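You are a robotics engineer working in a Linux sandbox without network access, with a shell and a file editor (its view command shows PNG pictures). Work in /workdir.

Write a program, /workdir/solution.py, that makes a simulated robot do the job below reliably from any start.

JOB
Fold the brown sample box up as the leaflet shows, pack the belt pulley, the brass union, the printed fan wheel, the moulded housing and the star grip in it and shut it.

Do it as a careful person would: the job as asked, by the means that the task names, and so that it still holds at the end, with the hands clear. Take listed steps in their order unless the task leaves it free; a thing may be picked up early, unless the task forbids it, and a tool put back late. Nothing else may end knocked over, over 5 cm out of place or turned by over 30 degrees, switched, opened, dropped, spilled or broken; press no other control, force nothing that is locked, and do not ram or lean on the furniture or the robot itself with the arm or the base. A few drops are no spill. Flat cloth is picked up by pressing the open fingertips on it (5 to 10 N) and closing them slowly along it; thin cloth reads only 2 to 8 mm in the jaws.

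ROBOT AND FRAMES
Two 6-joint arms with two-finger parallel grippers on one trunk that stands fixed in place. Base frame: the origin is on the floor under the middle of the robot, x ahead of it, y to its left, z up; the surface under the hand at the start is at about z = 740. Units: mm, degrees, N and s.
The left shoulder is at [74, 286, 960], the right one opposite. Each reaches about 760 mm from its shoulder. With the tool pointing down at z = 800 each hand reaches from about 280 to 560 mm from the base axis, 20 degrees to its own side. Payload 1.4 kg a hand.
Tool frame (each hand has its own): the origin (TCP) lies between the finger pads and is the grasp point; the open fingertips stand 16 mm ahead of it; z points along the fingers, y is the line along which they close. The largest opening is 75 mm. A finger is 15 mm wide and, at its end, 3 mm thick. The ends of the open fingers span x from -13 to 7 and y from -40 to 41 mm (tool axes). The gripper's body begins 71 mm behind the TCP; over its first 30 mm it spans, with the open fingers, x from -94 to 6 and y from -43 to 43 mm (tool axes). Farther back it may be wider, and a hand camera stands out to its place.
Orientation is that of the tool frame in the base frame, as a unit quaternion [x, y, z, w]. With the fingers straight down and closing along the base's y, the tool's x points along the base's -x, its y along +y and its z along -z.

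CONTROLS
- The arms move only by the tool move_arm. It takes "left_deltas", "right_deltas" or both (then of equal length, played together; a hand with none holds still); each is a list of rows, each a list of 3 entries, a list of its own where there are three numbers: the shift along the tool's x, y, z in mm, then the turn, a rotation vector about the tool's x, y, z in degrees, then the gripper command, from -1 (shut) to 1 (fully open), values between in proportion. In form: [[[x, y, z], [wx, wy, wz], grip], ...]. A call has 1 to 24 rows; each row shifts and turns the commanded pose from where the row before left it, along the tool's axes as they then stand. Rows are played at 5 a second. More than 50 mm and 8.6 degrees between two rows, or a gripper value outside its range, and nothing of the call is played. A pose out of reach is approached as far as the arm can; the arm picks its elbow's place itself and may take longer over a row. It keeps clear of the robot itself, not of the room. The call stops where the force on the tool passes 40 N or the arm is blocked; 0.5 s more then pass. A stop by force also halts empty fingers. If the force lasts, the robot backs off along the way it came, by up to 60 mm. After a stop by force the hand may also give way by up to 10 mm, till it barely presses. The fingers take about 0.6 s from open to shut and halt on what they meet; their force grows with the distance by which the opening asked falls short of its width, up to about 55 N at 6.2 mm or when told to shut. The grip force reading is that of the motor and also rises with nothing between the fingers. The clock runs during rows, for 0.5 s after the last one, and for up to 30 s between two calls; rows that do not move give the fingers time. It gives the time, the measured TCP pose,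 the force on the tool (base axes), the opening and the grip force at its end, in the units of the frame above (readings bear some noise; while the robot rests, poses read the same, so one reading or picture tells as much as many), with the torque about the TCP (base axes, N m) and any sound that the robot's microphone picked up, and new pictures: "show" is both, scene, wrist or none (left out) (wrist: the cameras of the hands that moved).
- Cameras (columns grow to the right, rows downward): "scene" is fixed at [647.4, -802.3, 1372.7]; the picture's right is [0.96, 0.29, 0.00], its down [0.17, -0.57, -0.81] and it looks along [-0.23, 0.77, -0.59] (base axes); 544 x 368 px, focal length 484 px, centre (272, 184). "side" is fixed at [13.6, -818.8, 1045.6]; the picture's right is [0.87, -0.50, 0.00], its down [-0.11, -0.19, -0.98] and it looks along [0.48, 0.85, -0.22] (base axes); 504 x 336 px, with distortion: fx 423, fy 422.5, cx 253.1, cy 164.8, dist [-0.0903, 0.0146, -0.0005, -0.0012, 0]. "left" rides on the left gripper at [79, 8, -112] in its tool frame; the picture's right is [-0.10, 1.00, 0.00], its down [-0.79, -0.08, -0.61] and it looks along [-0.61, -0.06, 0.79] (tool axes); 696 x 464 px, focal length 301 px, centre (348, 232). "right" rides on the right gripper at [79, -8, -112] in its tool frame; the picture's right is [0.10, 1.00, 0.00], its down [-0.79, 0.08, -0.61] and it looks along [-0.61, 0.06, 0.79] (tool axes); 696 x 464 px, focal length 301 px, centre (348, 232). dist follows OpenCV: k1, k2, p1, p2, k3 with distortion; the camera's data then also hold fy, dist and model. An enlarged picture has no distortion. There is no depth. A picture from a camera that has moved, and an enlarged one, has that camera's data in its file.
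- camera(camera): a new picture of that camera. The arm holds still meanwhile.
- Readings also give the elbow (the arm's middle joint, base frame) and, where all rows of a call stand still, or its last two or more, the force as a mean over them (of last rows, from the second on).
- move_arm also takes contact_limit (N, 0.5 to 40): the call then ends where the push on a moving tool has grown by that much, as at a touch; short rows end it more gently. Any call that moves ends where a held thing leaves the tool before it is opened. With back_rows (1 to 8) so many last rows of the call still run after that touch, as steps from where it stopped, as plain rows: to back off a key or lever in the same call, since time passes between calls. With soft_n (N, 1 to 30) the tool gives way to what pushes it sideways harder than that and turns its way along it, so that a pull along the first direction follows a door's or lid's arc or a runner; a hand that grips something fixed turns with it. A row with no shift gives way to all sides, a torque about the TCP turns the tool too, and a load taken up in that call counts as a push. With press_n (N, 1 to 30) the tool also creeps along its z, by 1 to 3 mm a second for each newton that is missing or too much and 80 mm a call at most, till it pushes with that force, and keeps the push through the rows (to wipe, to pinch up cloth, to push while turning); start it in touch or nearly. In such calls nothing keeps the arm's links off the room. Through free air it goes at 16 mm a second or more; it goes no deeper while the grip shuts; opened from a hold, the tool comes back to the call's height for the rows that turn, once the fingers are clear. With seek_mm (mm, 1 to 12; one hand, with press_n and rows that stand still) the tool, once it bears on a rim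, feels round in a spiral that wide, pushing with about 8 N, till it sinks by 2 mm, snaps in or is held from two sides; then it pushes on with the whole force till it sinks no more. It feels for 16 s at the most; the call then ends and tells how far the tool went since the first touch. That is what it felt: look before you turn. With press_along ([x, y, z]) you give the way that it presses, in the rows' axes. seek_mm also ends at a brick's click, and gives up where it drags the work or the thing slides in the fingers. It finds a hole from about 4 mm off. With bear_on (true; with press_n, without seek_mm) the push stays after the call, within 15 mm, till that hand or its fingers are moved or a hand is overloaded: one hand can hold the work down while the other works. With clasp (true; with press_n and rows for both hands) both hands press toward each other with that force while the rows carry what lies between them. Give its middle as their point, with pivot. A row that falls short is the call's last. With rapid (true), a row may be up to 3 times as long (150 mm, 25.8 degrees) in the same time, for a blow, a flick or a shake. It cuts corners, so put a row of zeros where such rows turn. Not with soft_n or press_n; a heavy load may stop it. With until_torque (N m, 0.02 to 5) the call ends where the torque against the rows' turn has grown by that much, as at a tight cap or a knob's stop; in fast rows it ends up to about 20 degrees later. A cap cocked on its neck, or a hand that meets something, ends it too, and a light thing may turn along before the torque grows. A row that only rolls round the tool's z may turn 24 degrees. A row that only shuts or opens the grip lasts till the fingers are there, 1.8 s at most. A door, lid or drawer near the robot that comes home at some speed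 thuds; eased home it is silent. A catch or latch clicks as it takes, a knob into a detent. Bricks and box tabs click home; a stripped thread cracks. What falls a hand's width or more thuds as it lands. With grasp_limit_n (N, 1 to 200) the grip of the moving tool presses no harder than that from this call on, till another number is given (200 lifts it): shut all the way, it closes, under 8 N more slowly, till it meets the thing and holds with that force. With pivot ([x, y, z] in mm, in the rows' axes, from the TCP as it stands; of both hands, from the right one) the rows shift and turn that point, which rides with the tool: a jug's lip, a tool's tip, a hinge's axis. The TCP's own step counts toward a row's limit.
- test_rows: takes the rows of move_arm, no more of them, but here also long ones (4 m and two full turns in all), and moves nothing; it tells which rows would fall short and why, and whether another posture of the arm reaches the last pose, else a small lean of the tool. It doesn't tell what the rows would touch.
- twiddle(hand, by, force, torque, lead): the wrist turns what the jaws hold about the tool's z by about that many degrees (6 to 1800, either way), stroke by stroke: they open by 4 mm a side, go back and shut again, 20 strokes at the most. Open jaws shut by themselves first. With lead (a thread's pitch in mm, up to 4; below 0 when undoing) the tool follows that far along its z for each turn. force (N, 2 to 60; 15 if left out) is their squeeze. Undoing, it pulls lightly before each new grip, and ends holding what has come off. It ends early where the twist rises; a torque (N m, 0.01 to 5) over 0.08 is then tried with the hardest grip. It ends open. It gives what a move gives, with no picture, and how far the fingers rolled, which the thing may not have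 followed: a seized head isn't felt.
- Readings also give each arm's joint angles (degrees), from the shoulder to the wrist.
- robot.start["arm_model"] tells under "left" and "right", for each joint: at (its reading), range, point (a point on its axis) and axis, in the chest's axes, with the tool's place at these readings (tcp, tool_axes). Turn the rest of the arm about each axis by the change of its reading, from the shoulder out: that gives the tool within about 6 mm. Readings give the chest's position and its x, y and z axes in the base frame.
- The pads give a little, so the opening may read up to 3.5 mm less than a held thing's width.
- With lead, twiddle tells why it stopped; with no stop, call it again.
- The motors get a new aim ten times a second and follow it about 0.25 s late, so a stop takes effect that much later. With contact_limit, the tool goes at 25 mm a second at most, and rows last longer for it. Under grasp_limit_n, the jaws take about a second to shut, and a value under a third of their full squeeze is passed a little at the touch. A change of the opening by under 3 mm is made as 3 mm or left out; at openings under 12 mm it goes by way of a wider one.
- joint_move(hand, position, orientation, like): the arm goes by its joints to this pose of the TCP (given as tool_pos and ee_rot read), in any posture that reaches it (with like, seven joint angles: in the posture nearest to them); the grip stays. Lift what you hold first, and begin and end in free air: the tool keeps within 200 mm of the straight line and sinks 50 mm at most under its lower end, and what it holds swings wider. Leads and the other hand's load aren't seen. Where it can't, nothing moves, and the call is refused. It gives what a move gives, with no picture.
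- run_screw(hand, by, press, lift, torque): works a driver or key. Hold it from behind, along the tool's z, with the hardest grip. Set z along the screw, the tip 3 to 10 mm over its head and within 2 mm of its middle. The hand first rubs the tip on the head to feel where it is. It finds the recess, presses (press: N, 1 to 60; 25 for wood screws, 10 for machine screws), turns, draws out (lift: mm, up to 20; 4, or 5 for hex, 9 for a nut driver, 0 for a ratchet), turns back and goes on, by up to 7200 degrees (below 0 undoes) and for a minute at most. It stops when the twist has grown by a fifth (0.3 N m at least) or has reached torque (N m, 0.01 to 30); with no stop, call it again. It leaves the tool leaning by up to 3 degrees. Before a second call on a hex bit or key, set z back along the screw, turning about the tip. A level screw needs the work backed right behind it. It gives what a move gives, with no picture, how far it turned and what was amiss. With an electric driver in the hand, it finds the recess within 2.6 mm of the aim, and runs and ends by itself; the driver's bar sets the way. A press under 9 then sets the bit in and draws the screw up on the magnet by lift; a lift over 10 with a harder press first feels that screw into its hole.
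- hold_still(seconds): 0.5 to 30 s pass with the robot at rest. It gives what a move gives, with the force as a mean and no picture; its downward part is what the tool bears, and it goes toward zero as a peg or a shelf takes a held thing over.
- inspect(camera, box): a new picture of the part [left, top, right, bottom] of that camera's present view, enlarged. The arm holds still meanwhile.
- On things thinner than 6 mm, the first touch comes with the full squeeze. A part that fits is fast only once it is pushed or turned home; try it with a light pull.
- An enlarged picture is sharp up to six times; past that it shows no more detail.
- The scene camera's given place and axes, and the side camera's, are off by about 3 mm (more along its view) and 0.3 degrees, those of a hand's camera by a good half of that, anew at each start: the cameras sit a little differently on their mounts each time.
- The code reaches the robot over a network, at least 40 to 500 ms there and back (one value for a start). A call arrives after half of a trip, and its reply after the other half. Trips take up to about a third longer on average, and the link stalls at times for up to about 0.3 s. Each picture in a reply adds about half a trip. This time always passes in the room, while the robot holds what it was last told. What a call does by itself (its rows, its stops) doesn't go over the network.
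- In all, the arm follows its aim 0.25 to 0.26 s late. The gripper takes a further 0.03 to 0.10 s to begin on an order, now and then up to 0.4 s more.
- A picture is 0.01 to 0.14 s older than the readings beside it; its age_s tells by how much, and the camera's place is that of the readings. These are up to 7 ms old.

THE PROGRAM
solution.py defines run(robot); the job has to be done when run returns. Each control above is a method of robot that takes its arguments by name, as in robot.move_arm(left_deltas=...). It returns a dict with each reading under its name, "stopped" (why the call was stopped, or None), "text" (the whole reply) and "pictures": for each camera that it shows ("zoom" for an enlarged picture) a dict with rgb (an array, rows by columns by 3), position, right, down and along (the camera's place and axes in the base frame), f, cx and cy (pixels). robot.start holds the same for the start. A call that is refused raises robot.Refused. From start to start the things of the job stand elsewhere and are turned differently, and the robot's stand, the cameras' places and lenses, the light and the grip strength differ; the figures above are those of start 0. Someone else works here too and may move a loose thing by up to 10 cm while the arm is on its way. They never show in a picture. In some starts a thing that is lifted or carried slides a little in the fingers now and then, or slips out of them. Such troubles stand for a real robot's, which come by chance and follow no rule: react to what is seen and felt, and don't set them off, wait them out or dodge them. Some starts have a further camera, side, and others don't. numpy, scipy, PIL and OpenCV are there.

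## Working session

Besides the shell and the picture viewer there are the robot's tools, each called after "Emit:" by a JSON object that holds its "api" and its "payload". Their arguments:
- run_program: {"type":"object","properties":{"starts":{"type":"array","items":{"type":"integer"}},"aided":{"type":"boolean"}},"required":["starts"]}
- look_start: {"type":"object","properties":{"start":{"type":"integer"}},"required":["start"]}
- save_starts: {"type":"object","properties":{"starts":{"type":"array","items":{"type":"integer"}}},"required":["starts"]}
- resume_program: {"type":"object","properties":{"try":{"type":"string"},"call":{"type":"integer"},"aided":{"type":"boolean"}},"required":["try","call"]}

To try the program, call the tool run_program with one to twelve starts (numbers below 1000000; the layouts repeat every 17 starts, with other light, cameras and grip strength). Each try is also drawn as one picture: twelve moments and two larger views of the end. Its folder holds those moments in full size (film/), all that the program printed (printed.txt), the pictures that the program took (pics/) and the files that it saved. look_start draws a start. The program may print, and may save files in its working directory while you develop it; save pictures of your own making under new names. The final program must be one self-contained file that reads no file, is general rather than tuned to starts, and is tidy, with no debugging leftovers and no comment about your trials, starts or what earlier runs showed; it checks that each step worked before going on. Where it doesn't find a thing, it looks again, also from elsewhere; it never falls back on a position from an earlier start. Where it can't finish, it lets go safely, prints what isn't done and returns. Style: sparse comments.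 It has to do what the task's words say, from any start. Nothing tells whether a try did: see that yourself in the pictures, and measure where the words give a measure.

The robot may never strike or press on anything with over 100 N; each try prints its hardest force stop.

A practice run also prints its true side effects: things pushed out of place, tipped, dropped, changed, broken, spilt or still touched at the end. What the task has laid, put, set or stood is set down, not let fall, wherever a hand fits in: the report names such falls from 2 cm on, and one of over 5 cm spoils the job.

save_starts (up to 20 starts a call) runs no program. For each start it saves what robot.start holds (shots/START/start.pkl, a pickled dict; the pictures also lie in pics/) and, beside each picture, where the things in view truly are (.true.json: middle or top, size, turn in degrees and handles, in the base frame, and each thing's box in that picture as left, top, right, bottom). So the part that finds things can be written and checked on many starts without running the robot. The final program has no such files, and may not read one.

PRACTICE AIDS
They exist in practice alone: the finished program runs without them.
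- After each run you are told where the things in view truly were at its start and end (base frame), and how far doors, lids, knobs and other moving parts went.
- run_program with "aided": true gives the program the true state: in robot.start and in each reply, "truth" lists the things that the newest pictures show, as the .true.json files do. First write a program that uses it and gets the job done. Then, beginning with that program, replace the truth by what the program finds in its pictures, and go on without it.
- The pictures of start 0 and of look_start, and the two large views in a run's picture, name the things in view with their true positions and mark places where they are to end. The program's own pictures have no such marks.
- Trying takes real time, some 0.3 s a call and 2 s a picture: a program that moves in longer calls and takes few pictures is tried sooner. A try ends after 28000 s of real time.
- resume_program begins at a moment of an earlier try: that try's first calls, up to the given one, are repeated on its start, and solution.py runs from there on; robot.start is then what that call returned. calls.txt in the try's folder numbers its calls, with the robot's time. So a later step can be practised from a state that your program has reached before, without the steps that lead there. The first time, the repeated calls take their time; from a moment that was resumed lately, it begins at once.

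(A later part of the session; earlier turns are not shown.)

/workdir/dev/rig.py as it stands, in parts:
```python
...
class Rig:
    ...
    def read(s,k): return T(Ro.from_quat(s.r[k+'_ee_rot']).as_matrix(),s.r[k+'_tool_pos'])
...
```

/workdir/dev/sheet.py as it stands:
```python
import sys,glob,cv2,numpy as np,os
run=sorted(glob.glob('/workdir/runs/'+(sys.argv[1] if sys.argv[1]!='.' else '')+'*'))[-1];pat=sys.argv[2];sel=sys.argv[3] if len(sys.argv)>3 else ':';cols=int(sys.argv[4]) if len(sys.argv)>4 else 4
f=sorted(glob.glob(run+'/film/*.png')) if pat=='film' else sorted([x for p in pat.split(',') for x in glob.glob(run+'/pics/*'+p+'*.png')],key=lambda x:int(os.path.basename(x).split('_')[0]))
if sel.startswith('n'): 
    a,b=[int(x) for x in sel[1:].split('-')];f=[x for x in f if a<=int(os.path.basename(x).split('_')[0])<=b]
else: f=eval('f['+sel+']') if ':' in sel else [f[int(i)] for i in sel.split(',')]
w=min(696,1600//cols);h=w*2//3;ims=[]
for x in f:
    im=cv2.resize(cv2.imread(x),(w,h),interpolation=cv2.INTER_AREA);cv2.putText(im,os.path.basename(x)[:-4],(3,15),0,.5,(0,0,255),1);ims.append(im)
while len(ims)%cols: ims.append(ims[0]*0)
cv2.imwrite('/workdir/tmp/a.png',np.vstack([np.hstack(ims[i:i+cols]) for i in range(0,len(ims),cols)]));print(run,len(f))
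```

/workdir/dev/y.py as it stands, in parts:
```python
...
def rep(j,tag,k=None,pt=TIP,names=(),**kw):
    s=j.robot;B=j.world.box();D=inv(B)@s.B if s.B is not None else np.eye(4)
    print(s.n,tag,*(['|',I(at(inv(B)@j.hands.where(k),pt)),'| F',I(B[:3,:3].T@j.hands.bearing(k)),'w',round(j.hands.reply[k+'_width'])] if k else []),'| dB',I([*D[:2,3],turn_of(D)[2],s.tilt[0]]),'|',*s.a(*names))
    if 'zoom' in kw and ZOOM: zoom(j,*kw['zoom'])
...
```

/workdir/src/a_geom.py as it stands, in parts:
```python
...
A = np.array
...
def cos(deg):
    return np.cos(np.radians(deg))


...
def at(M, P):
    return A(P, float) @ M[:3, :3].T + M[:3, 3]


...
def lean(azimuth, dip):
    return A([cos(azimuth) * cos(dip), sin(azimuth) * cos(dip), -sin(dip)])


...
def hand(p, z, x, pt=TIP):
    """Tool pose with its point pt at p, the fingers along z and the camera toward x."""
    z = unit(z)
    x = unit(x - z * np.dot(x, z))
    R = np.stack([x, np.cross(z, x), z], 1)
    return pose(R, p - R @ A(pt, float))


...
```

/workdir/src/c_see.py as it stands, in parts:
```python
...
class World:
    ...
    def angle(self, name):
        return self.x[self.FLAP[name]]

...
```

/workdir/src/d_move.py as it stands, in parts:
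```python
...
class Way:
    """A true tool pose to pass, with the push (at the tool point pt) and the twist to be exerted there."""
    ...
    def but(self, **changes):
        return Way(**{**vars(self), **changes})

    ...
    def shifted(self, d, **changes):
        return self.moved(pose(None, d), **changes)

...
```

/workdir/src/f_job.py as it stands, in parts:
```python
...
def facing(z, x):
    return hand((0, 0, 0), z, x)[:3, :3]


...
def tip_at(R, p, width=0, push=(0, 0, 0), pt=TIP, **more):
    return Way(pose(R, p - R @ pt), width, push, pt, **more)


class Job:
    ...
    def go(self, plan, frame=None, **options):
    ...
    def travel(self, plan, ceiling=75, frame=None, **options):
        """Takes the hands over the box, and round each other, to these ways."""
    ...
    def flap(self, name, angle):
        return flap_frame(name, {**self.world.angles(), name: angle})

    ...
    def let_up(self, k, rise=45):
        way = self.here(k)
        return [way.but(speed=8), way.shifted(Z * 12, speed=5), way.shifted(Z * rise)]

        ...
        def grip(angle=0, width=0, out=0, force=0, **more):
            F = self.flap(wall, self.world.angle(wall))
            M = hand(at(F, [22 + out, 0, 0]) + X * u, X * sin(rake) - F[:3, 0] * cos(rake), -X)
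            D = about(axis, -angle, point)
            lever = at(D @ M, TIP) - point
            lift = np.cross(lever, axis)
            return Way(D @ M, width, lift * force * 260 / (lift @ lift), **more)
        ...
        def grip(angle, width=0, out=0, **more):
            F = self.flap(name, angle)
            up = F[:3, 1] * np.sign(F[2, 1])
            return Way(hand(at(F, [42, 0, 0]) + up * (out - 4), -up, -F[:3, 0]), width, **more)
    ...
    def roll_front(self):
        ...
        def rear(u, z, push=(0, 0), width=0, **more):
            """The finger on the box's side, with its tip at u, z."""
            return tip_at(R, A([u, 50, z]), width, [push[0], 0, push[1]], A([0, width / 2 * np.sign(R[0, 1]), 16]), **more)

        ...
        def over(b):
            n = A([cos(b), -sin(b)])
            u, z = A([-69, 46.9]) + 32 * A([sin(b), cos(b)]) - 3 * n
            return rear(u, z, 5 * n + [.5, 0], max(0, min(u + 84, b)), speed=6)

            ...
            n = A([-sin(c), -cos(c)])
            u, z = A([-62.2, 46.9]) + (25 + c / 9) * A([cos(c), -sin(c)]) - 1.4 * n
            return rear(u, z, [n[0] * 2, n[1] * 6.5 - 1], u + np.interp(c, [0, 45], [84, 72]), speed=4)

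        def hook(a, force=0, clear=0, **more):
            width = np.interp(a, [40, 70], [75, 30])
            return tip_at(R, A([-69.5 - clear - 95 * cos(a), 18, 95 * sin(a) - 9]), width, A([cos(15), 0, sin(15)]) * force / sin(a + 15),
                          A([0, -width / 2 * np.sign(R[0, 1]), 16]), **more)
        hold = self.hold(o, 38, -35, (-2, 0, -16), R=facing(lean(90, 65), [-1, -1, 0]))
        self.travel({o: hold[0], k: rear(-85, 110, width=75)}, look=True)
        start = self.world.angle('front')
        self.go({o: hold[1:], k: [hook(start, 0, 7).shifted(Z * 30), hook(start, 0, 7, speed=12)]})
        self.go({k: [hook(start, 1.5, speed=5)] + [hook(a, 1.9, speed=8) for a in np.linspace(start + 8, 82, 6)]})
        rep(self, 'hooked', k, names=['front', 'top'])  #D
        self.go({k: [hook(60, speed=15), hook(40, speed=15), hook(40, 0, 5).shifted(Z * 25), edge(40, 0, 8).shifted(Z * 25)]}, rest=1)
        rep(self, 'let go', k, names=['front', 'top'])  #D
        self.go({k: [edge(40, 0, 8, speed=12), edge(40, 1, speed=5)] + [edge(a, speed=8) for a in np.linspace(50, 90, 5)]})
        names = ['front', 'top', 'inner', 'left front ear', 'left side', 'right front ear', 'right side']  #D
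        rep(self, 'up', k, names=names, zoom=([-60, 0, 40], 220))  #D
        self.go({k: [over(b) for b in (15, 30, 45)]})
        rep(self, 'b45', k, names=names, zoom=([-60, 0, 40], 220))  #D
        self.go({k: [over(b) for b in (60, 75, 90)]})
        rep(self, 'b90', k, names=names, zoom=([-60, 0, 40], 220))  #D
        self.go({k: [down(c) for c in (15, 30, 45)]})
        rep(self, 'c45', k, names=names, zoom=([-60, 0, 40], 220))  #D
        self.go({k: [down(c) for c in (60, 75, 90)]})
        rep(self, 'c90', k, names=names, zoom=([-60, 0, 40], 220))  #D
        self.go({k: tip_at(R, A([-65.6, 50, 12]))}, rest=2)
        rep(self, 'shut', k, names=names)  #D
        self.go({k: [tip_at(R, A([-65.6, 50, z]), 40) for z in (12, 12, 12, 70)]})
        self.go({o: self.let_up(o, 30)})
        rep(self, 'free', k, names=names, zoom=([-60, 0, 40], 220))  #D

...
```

View /workdir/tmp/a.png

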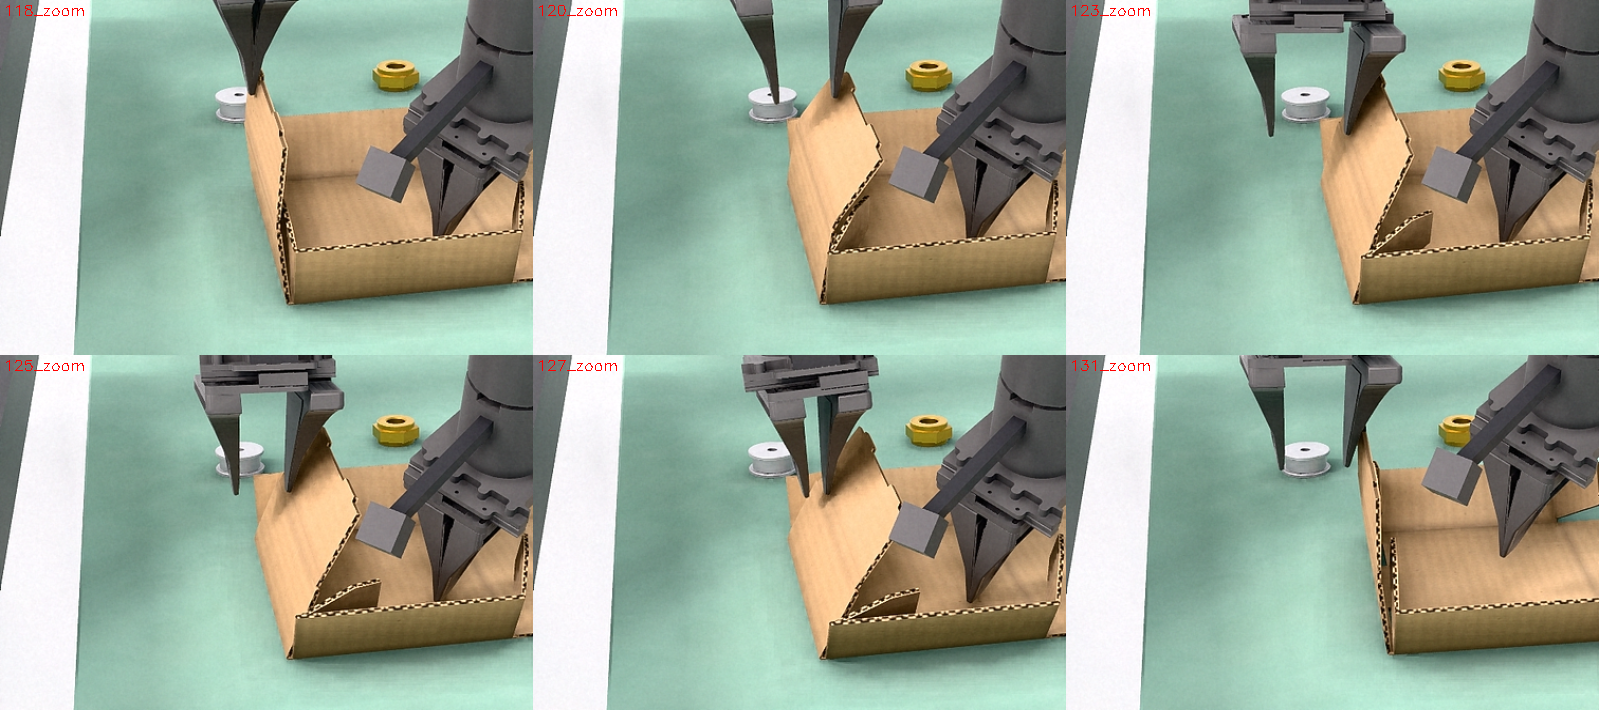

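```bash
cd /workdir
python3 - <<'E'
s=open('src/f_job.py').read()
s=s.replace("""        hold = self.hold(o, 38, -35, (-2, 0, -16), R=facing(lean(90, 65), [-1, -1, 0]))
""","""        grip = tip_at(facing(-Z, -X), A([15, -91.3, 15]), 50, speed=12)
        hold = [grip.shifted(Z * 60), grip, grip.but(width=0), grip.but(width=0), grip.but(width=0, push=[-1, 0, -12])]
""")
s=s.replace("self.go({o: hold[1:], k: [hook(start, 0, 7).shifted(Z * 30), hook(start, 0, 7, speed=12)]})","self.go({o: hold[1:], k: [hook(start, 0, 7).shifted(Z * 30)]})\n        rep(self, 'held', o, names=['front', 'right side', 'right front ear'])  #D\n        self.go({k: hook(start, 0, 7, speed=12)})")
s=s.replace("self.go({o: self.let_up(o, 30)})\n        rep(self, 'free'","self.go({o: [hold[2], grip, grip, hold[0]]})\n        rep(self, 'free'")
s=s.replace("""        self.go({k: [over(b) for b in (15, 30, 45)]})
        rep(self, 'b45', k, names=names, zoom=([-60, 0, 40], 220))  #D
        self.go({k: [over(b) for b in (60, 75, 90)]})
        rep(self, 'b90', k, names=names, zoom=([-60, 0, 40], 220))  #D
""","""        for b in (30, 60, 90):
            self.go({k: [over(b - 15), over(b)]})
            rep(self, f'b{b}', k, names=names, zoom=([-60, 0, 40], 220))  #D
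""").replace("rep(self, 'up', k, names=names, zoom=([-60, 0, 40], 220))","rep(self, 'up', k, names=names)")
open('src/f_job.py','w').write(s)
E
dev/b; python3 dev/fake.py 13 | grep front;  dev/b "from=028_start13:front"
```

```text
   tip front CLASH 72 hands 13
   tip front CLASH 75 beam left -6
   front CLASH 81 hands 7
resume 028_start13 call 80
```

Emit:
{"api": "resume_program", "payload": {"try": "028_start13", "call": 80, "aided": true}}

```text
start 13: the program ran to its end; ended at 267 s after 20 calls; force stops 0; side effects: none; picture: runs/031_start13/film.png
truly, at the start (base frame, mm): brown sample box middle [404.0, -59.0, 741.0], turned -89.0 degrees; belt pulley middle [320.0, 217.0, 748.0], turned -58.0 degrees; brown sample box inside top [406.0, -59.0, 743.0], turned -89.0 degrees; brass union middle [452.0, 261.0, 749.0], turned -21.0 degrees; printed fan wheel middle [285.0, -249.0, 749.0], turned -98.0 degrees; moulded housing middle [430.0, -262.0, 748.0], turned 105.0 degrees; star grip middle [356.0, -331.0, 749.0], turned -88.0 degrees; brown sample box right front ear middle [313.0, -175.0, 741.0], turned to -0.0 degrees (shut 90.0, open 0.0); brown sample box right side middle [407.0, -173.0, 741.0], turned to 0.0 degrees (shut 90.0, open 0.0); brown sample box left front ear middle [307.0, 53.0, 741.0], turned to -0.0 degrees (shut 90.0, open 0.0); brown sample box front wall middle [312.0, -61.0, 741.0], turned to -0.0 degrees (shut 90.0, open 0.0); brown sample box wall top middle [286.0, -62.0, 741.0], turned to -0.0 degrees (shut 90.0, open 0.0); brown sample box inner wall middle [261.0, -62.0, 741.0], turned to 0.0 degrees (shut 90.0, open 0.0); brown sample box right back ear middle [498.0, -170.0, 741.0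], turned to 0.0 degrees (shut 90.0, open 0.0); brown sample box left side middle [401.0, 55.0, 741.0], turned to 0.0 degrees (shut 90.0, open 0.0); brown sample box back wall middle [496.0, -56.0, 741.0], turned to -0.0 degrees (shut 90.0, open 0.0)
truly, at the end (base frame, mm): brown sample box middle [387.0, -18.0, 742.0], turned -89.0 degrees; belt pulley middle [320.0, 217.0, 748.0], turned -58.0 degrees; brown sample box inside top [389.0, -18.0, 743.0], turned -89.0 degrees; brass union middle [452.0, 261.0, 749.0], turned -21.0 degrees; printed fan wheel middle [285.0, -249.0, 749.0], turned -98.0 degrees; moulded housing middle [430.0, -262.0, 748.0], turned 105.0 degrees; star grip middle [356.0, -331.0, 749.0], turned -88.0 degrees; brown sample box left front ear middle [304.0, 55.0, 770.0], turned to 56.7 degrees (shut 90.0, open 0.0); brown sample box right side middle [390.0, -116.0, 763.0], turned to 73.1 degrees (shut 90.0, open 0.0); brown sample box right back ear middle [462.0, -91.0, 770.0], turned to 74.2 degrees (shut 90.0, open 0.0); brown sample box front wall middle [297.0, -21.0, 749.0], turned to 18.2 degrees (shut 90.0, open 0.0); brown sample box wall top middle [272.0, -21.0, 757.0], turned to 1.1 degrees (shut 90.0, open 0.0); brown sample box left side middle [385.0, 80.0, 763.0], turned to 71.5 degrees (shut 90.0, open 0.0); brown sample box right front ear middle [315.0, -92.0, 771.0], turned to 73.1 degrees (shut 90.0, open 0.0); brown sample box inner wall middle [248.0, -22.0, 765.0], turned to -0.0 degrees (shut 90.0, open 0.0); brown sample box back wall middle [479.0, -16.0, 742.0], turned to 0.0 degrees (shut 90.0, open 0.0)
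truly, parts that move: brown sample box right front ear turns from 90 (shut) to 0 (open) degrees: -0 at the start, -0 to 77.8 on the way, 73.1 at the end; brown sample box right side turns from 90 (shut) to 0 (open) degrees: 0 at the start, 0 to 89.2 on the way, 73.1 at the end; brown sample box left front ear turns from 90 (shut) to 0 (open) degrees: -0 at the start, -0 to 72.1 on the way, 56.7 at the end; brown sample box front wall turns from 90 (shut) to 0 (open) degrees: -0 at the start, -0 to 24.5 on the way, 18.2 at the end; brown sample box wall top turns from 90 (shut) to 0 (open) degrees: -0 at the start, -0 to 1.4 on the way, 1.1 at the end; brown sample box inner wall turns from 90 (shut) to 0 (open) degrees: 0 at the start, 0 to 0 on the way, -0 at the end; brown sample box right back ear turns from 90 (shut) to 0 (open) degrees: 0 at the start, 0 to 74.3 on the way, 74.2 at the end; brown sample box left side turns from 90 (shut) to 0 (open) degrees: 0 at the start, 0 to 71.9 on the way, 71.5 at the end
```

```bash
cd /workdir; dev/lg; python3 dev/sheet.py . zoom -6: 3
```

```text
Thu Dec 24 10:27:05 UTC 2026
== runs/031_start13
# front 80 227
CLASH 81 hands 5
82 held | 14 -89 16 | F 1 1 -14 w 2 | dB 4 -2 -0 0 | 14.8 88.9 76.2
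CLASH 82 hands 7
CLASH 83 hands -2
84 hooked | -54 14 91 | F -1 4 0 w 30 | dB 4 -2 -0 0 | 14.7 1.2
CLASH 84 hands 3
85 let go | -153 50 78 | F -1 2 1 w 0 | dB 4 -2 -0 0 | 14.8 1.2
86 up | -60 44 80 | F 3 -3 1 w 0 | dB 4 -2 -0 0 | 14.8 1.2 -0.0 72.1 71.8 77.4 89.1
87 b30 | -40 44 79 | F 4 -4 -1 w 28 | dB 4 -2 -0 0 | 14.8 1.2 -0.0 72.1 71.8 77.5 89.2
89 b60 | -50 47 60 | F -4 3 0 w 41 | dB 4 -2 -0 0 | 14.9 1.2 -0.0 72.0 71.8 77.6 89.2
91 b90 | -68 58 39 | F 5 -5 -2 w 48 | dB 4 -2 -0 0 | 15.0 1.2 -0.0 51.1 71.8 77.7 89.2
93 c45 | -78 62 13 | F -2 4 1 w 32 | dB 4 -2 -0 0 | 15.0 1.2 -0.0 36.3 71.7 77.8 89.2
95 c90 | -80 60 8 | F -2 0 -1 w 11 | dB 4 -2 -0 0 | 13.3 1.2 -0.0 46.4 71.7 76.5 89.2
97 shut | -69 54 8 | F -2 1 2 w 0 | dB 4 -2 -0 0 | 13.4 1.2 -0.0 56.7 71.7 76.4 89.2
99 free | -66 48 70 | F 0 -1 1 w 40 | dB 3 -2 -0 0 | 18.2 1.1 -0.0 56.7 71.5 73.1 73.1
/workdir/runs/031_start13 6
```

View /workdir/tmp/a.png

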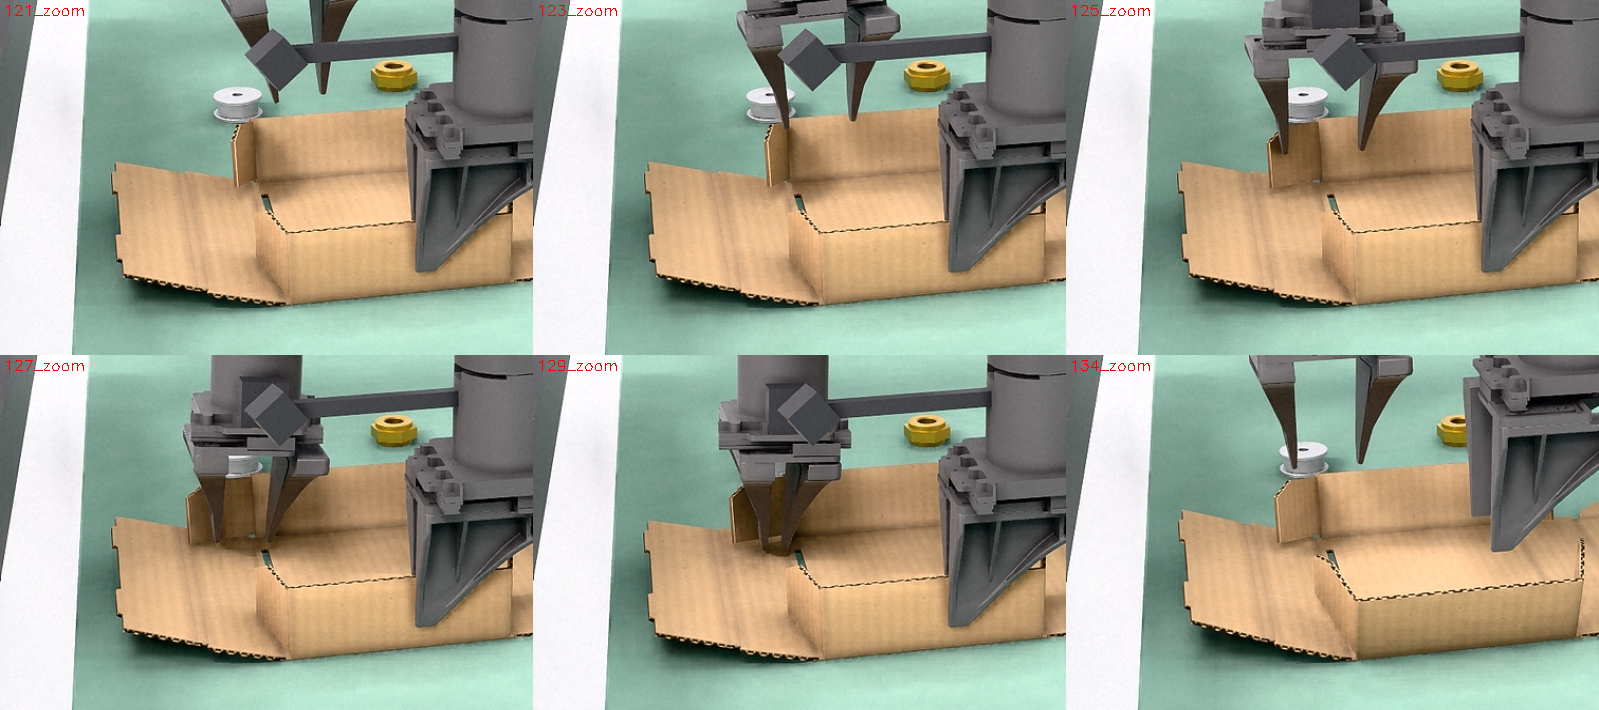

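```bash
cd /workdir; python3 - <<'E'
s=open('src/f_job.py').read()
a=s.index("        grip = tip_at(facing(-Z, -X), A([15");b=s.index("        self.travel({o: hold[0], k: rear(-85")
s=s[:a]+'''
        def side(angle, width=0, out=0, push=(0, 0, 0), **more):
            F = self.flap('right side', angle)
            return Way(hand(at(F, [14 + out, 0, 0]) + X * 18, -F[:3, 0], -X), width, push, **more)
        lean_out = self.world.angle('right side')
        hold = [side(lean_out, 30, 60), side(lean_out, 30, speed=12), side(lean_out), side(lean_out), side(lean_out, push=[-1, 0, -12])]
'''+s[b:]
s=s.replace("        names = ['front', 'top', 'inner'","        self.go({o: side(90, push=[-1, 0, -12], speed=8)})\n        names = ['front', 'top', 'inner'")
s=s.replace("[hold[2], grip, grip, hold[0]]","[side(90), side(90, 30), side(90, 30), side(90, 30, 60)]")
s=s.replace("95 * cos(a), 18, 95","95 * cos(a), np.interp(a, [30, 70], [20, 45]), 95")
open('src/f_job.py','w').write(s)
E
dev/b; python3 dev/fake.py 13 | grep front;  dev/b "from=028_start13:front"
```

```text
   tip front CLASH 72 hands 13
   tip front CLASH 75 beam left -6
resume 028_start13 call 80
```

Emit:
{"api": "resume_program", "payload": {"try": "028_start13", "call": 80, "aided": true}}

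```text
start 13: the program ran to its end; ended at 268 s after 21 calls; force stops 0; side effects: return box inner is still touched; picture: runs/032_start13/film.png
truly, at the start (base frame, mm): brown sample box middle [404.0, -59.0, 741.0], turned -89.0 degrees; belt pulley middle [320.0, 217.0, 748.0], turned -58.0 degrees; brown sample box inside top [406.0, -59.0, 743.0], turned -89.0 degrees; brass union middle [452.0, 261.0, 749.0], turned -21.0 degrees; printed fan wheel middle [285.0, -249.0, 749.0], turned -98.0 degrees; moulded housing middle [430.0, -262.0, 748.0], turned 105.0 degrees; star grip middle [356.0, -331.0, 749.0], turned -88.0 degrees; brown sample box right front ear middle [313.0, -175.0, 741.0], turned to -0.0 degrees (shut 90.0, open 0.0); brown sample box right side middle [407.0, -173.0, 741.0], turned to 0.0 degrees (shut 90.0, open 0.0); brown sample box left front ear middle [307.0, 53.0, 741.0], turned to -0.0 degrees (shut 90.0, open 0.0); brown sample box front wall middle [312.0, -61.0, 741.0], turned to -0.0 degrees (shut 90.0, open 0.0); brown sample box wall top middle [286.0, -62.0, 741.0], turned to -0.0 degrees (shut 90.0, open 0.0); brown sample box inner wall middle [261.0, -62.0, 741.0], turned to 0.0 degrees (shut 90.0, open 0.0); brown sample box right back ear middle [498.0, -170.0, 741.0], turned to 0.0 degrees (shut 90.0, open 0.0); brown sample box left side middle [401.0, 55.0, 741.0], turned to 0.0 degrees (shut 90.0, open 0.0); brown sample box back wall middle [496.0, -56.0, 741.0], turned to -0.0 degrees (shut 90.0, open 0.0)
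truly, at the end (base frame, mm): brown sample box middle [394.0, -17.0, 741.0], turned -91.0 degrees; belt pulley middle [320.0, 217.0, 748.0], turned -58.0 degrees; brown sample box inside top [396.0, -17.0, 743.0], turned -91.0 degrees; brass union middle [452.0, 261.0, 749.0], turned -21.0 degrees; printed fan wheel middle [285.0, -249.0, 749.0], turned -98.0 degrees; moulded housing middle [430.0, -262.0, 748.0], turned 105.0 degrees; star grip middle [356.0, -331.0, 749.0], turned -88.0 degrees; brown sample box inner wall middle [335.0, -16.0, 799.0], turned to 12.8 degrees (shut 90.0, open 0.0); brown sample box left front ear middle [327.0, 52.0, 769.0], turned to 84.8 degrees (shut 90.0, open 0.0); brown sample box wall top middle [313.0, -15.0, 786.0], turned to 68.0 degrees (shut 90.0, open 0.0); brown sample box right side middle [393.0, -112.0, 764.0], turned to 79.0 degrees (shut 90.0, open 0.0); brown sample box front wall middle [318.0, -15.0, 763.0], turned to 71.1 degrees (shut 90.0, open 0.0); brown sample box right back ear middle [466.0, -89.0, 768.0], turned to 74.2 degrees (shut 90.0, open 0.0); brown sample box left side middle [395.0, 79.0, 764.0], turned to 79.0 degrees (shut 90.0, open 0.0); brown sample box right front ear middle [325.0, -83.0, 769.0], turned to 84.8 degrees (shut 90.0, open 0.0); brown sample box back wall middle [486.0, -18.0, 742.0], turned to 0.0 degrees (shut 90.0, open 0.0)
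truly, parts that move: brown sample box right front ear turns from 90 (shut) to 0 (open) degrees: -0 at the start, -0 to 90.8 on the way, 84.8 at the end; brown sample box right side turns from 90 (shut) to 0 (open) degrees: 0 at the start, 0 to 89.6 on the way, 79 at the end; brown sample box left front ear turns from 90 (shut) to 0 (open) degrees: -0 at the start, -0 to 115.2 on the way, 84.8 at the end; brown sample box front wall turns from 90 (shut) to 0 (open) degrees: -0 at the start, -0 to 90.7 on the way, 71.1 at the end; brown sample box wall top turns from 90 (shut) to 0 (open) degrees: -0 at the start, -0 to 91.8 on the way, 68 at the end; brown sample box inner wall turns from 90 (shut) to 0 (open) degrees: 0 at the start, 0 to 22.5 on the way, 12.8 at the end; brown sample box right back ear turns from 90 (shut) to 0 (open) degrees: 0 at the start, 0 to 74.3 on the way, 74.2 at the end; brown sample box left side turns from 90 (shut) to 0 (open) degrees: 0 at the start, 0 to 91.8 on the way, 79 at the end
```

```bash
cd /workdir; dev/lg; python3 dev/sheet.py . zoom -6: 3
```

```text
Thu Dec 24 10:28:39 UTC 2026
== runs/032_start13
# front 80 227
82 held | 19 -98 15 | F -2 -0 -13 w 2 | dB 4 -5 -0 0 | 24.4 70.2 72.3
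84 hooked | -66 37 89 | F -1 4 1 w 30 | dB 8 -3 -1 0 | 74.9 6.6
85 let go | -154 50 78 | F -1 2 -0 w 0 | dB 8 -3 -1 0 | 33.9 1.1
87 up | -74 47 83 | F 3 1 -1 w 0 | dB 8 -3 -1 0 | 81.3 7.1 6.1 85.7 66.6 89.0 89.2
88 b30 | -65 48 80 | F 1 2 -4 w 28 | dB 10 -2 -2 0 | 90.7 14.5 11.7 95.6 66.6 90.2 89.3
90 b60 | -63 49 71 | F 3 1 -6 w 41 | dB 10 -1 -2 0 | 90.7 33.4 13.3 102.8 67.7 90.8 89.4
92 b90 | -58 47 57 | F -1 2 -8 w 48 | dB 10 -1 -2 0 | 90.6 64.1 13.0 115.2 79.0 90.1 89.4
94 c45 | -51 46 45 | F -1 0 -13 w 32 | dB 10 -2 -2 0 | 88.1 91.8 11.8 103.4 91.8 89.5 89.4
96 c90 | -54 46 45 | F 2 -0 -19 w 19 | dB 10 -2 -2 0 | 88.4 88.2 19.7 102.3 91.8 89.5 89.4
98 shut | -55 47 45 | F 4 -1 -18 w 18 | dB 10 -2 -2 0 | 88.5 87.9 22.5 100.9 91.8 89.5 89.4
100 free | -65 50 67 | F -1 0 0 w 40 | dB 10 -2 -2 0 | 71.1 68.0 12.8 84.8 79.0 84.8 79.0
/workdir/runs/032_start13 6
```

View /workdir/tmp/a.png

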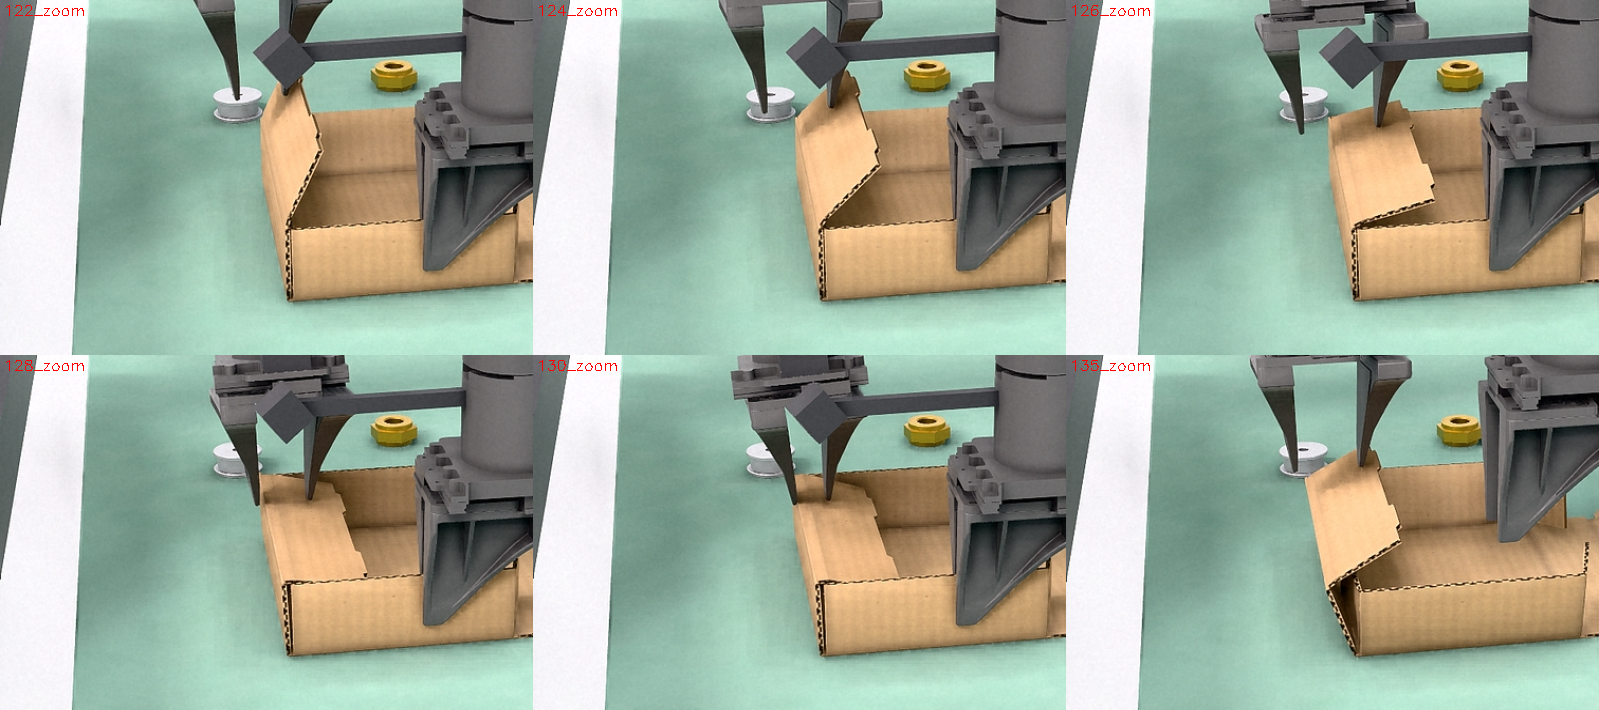

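```bash
cd /workdir && wc -l src/* dev/*
```

```text
  162 src/a_geom.py
   72 src/b_model.py
  201 src/c_see.py
  108 src/d_move.py
  287 src/f_job.py
   13 dev/b
   94 dev/base.py
   21 dev/e1.py
   21 dev/e2.py
   32 dev/e3.py
   52 dev/e4.py
   46 dev/e5.py
   43 dev/e6.py
   25 dev/fake.py
    2 dev/lg
    2 dev/mk.sh
   17 dev/p1.py
   21 dev/p2.py
   12 dev/p3.py
   30 dev/quick.py
   19 dev/r1.py
   49 dev/rig.py
   11 dev/sheet.py
   62 dev/x.py
   82 dev/y.py
 1484 total
```

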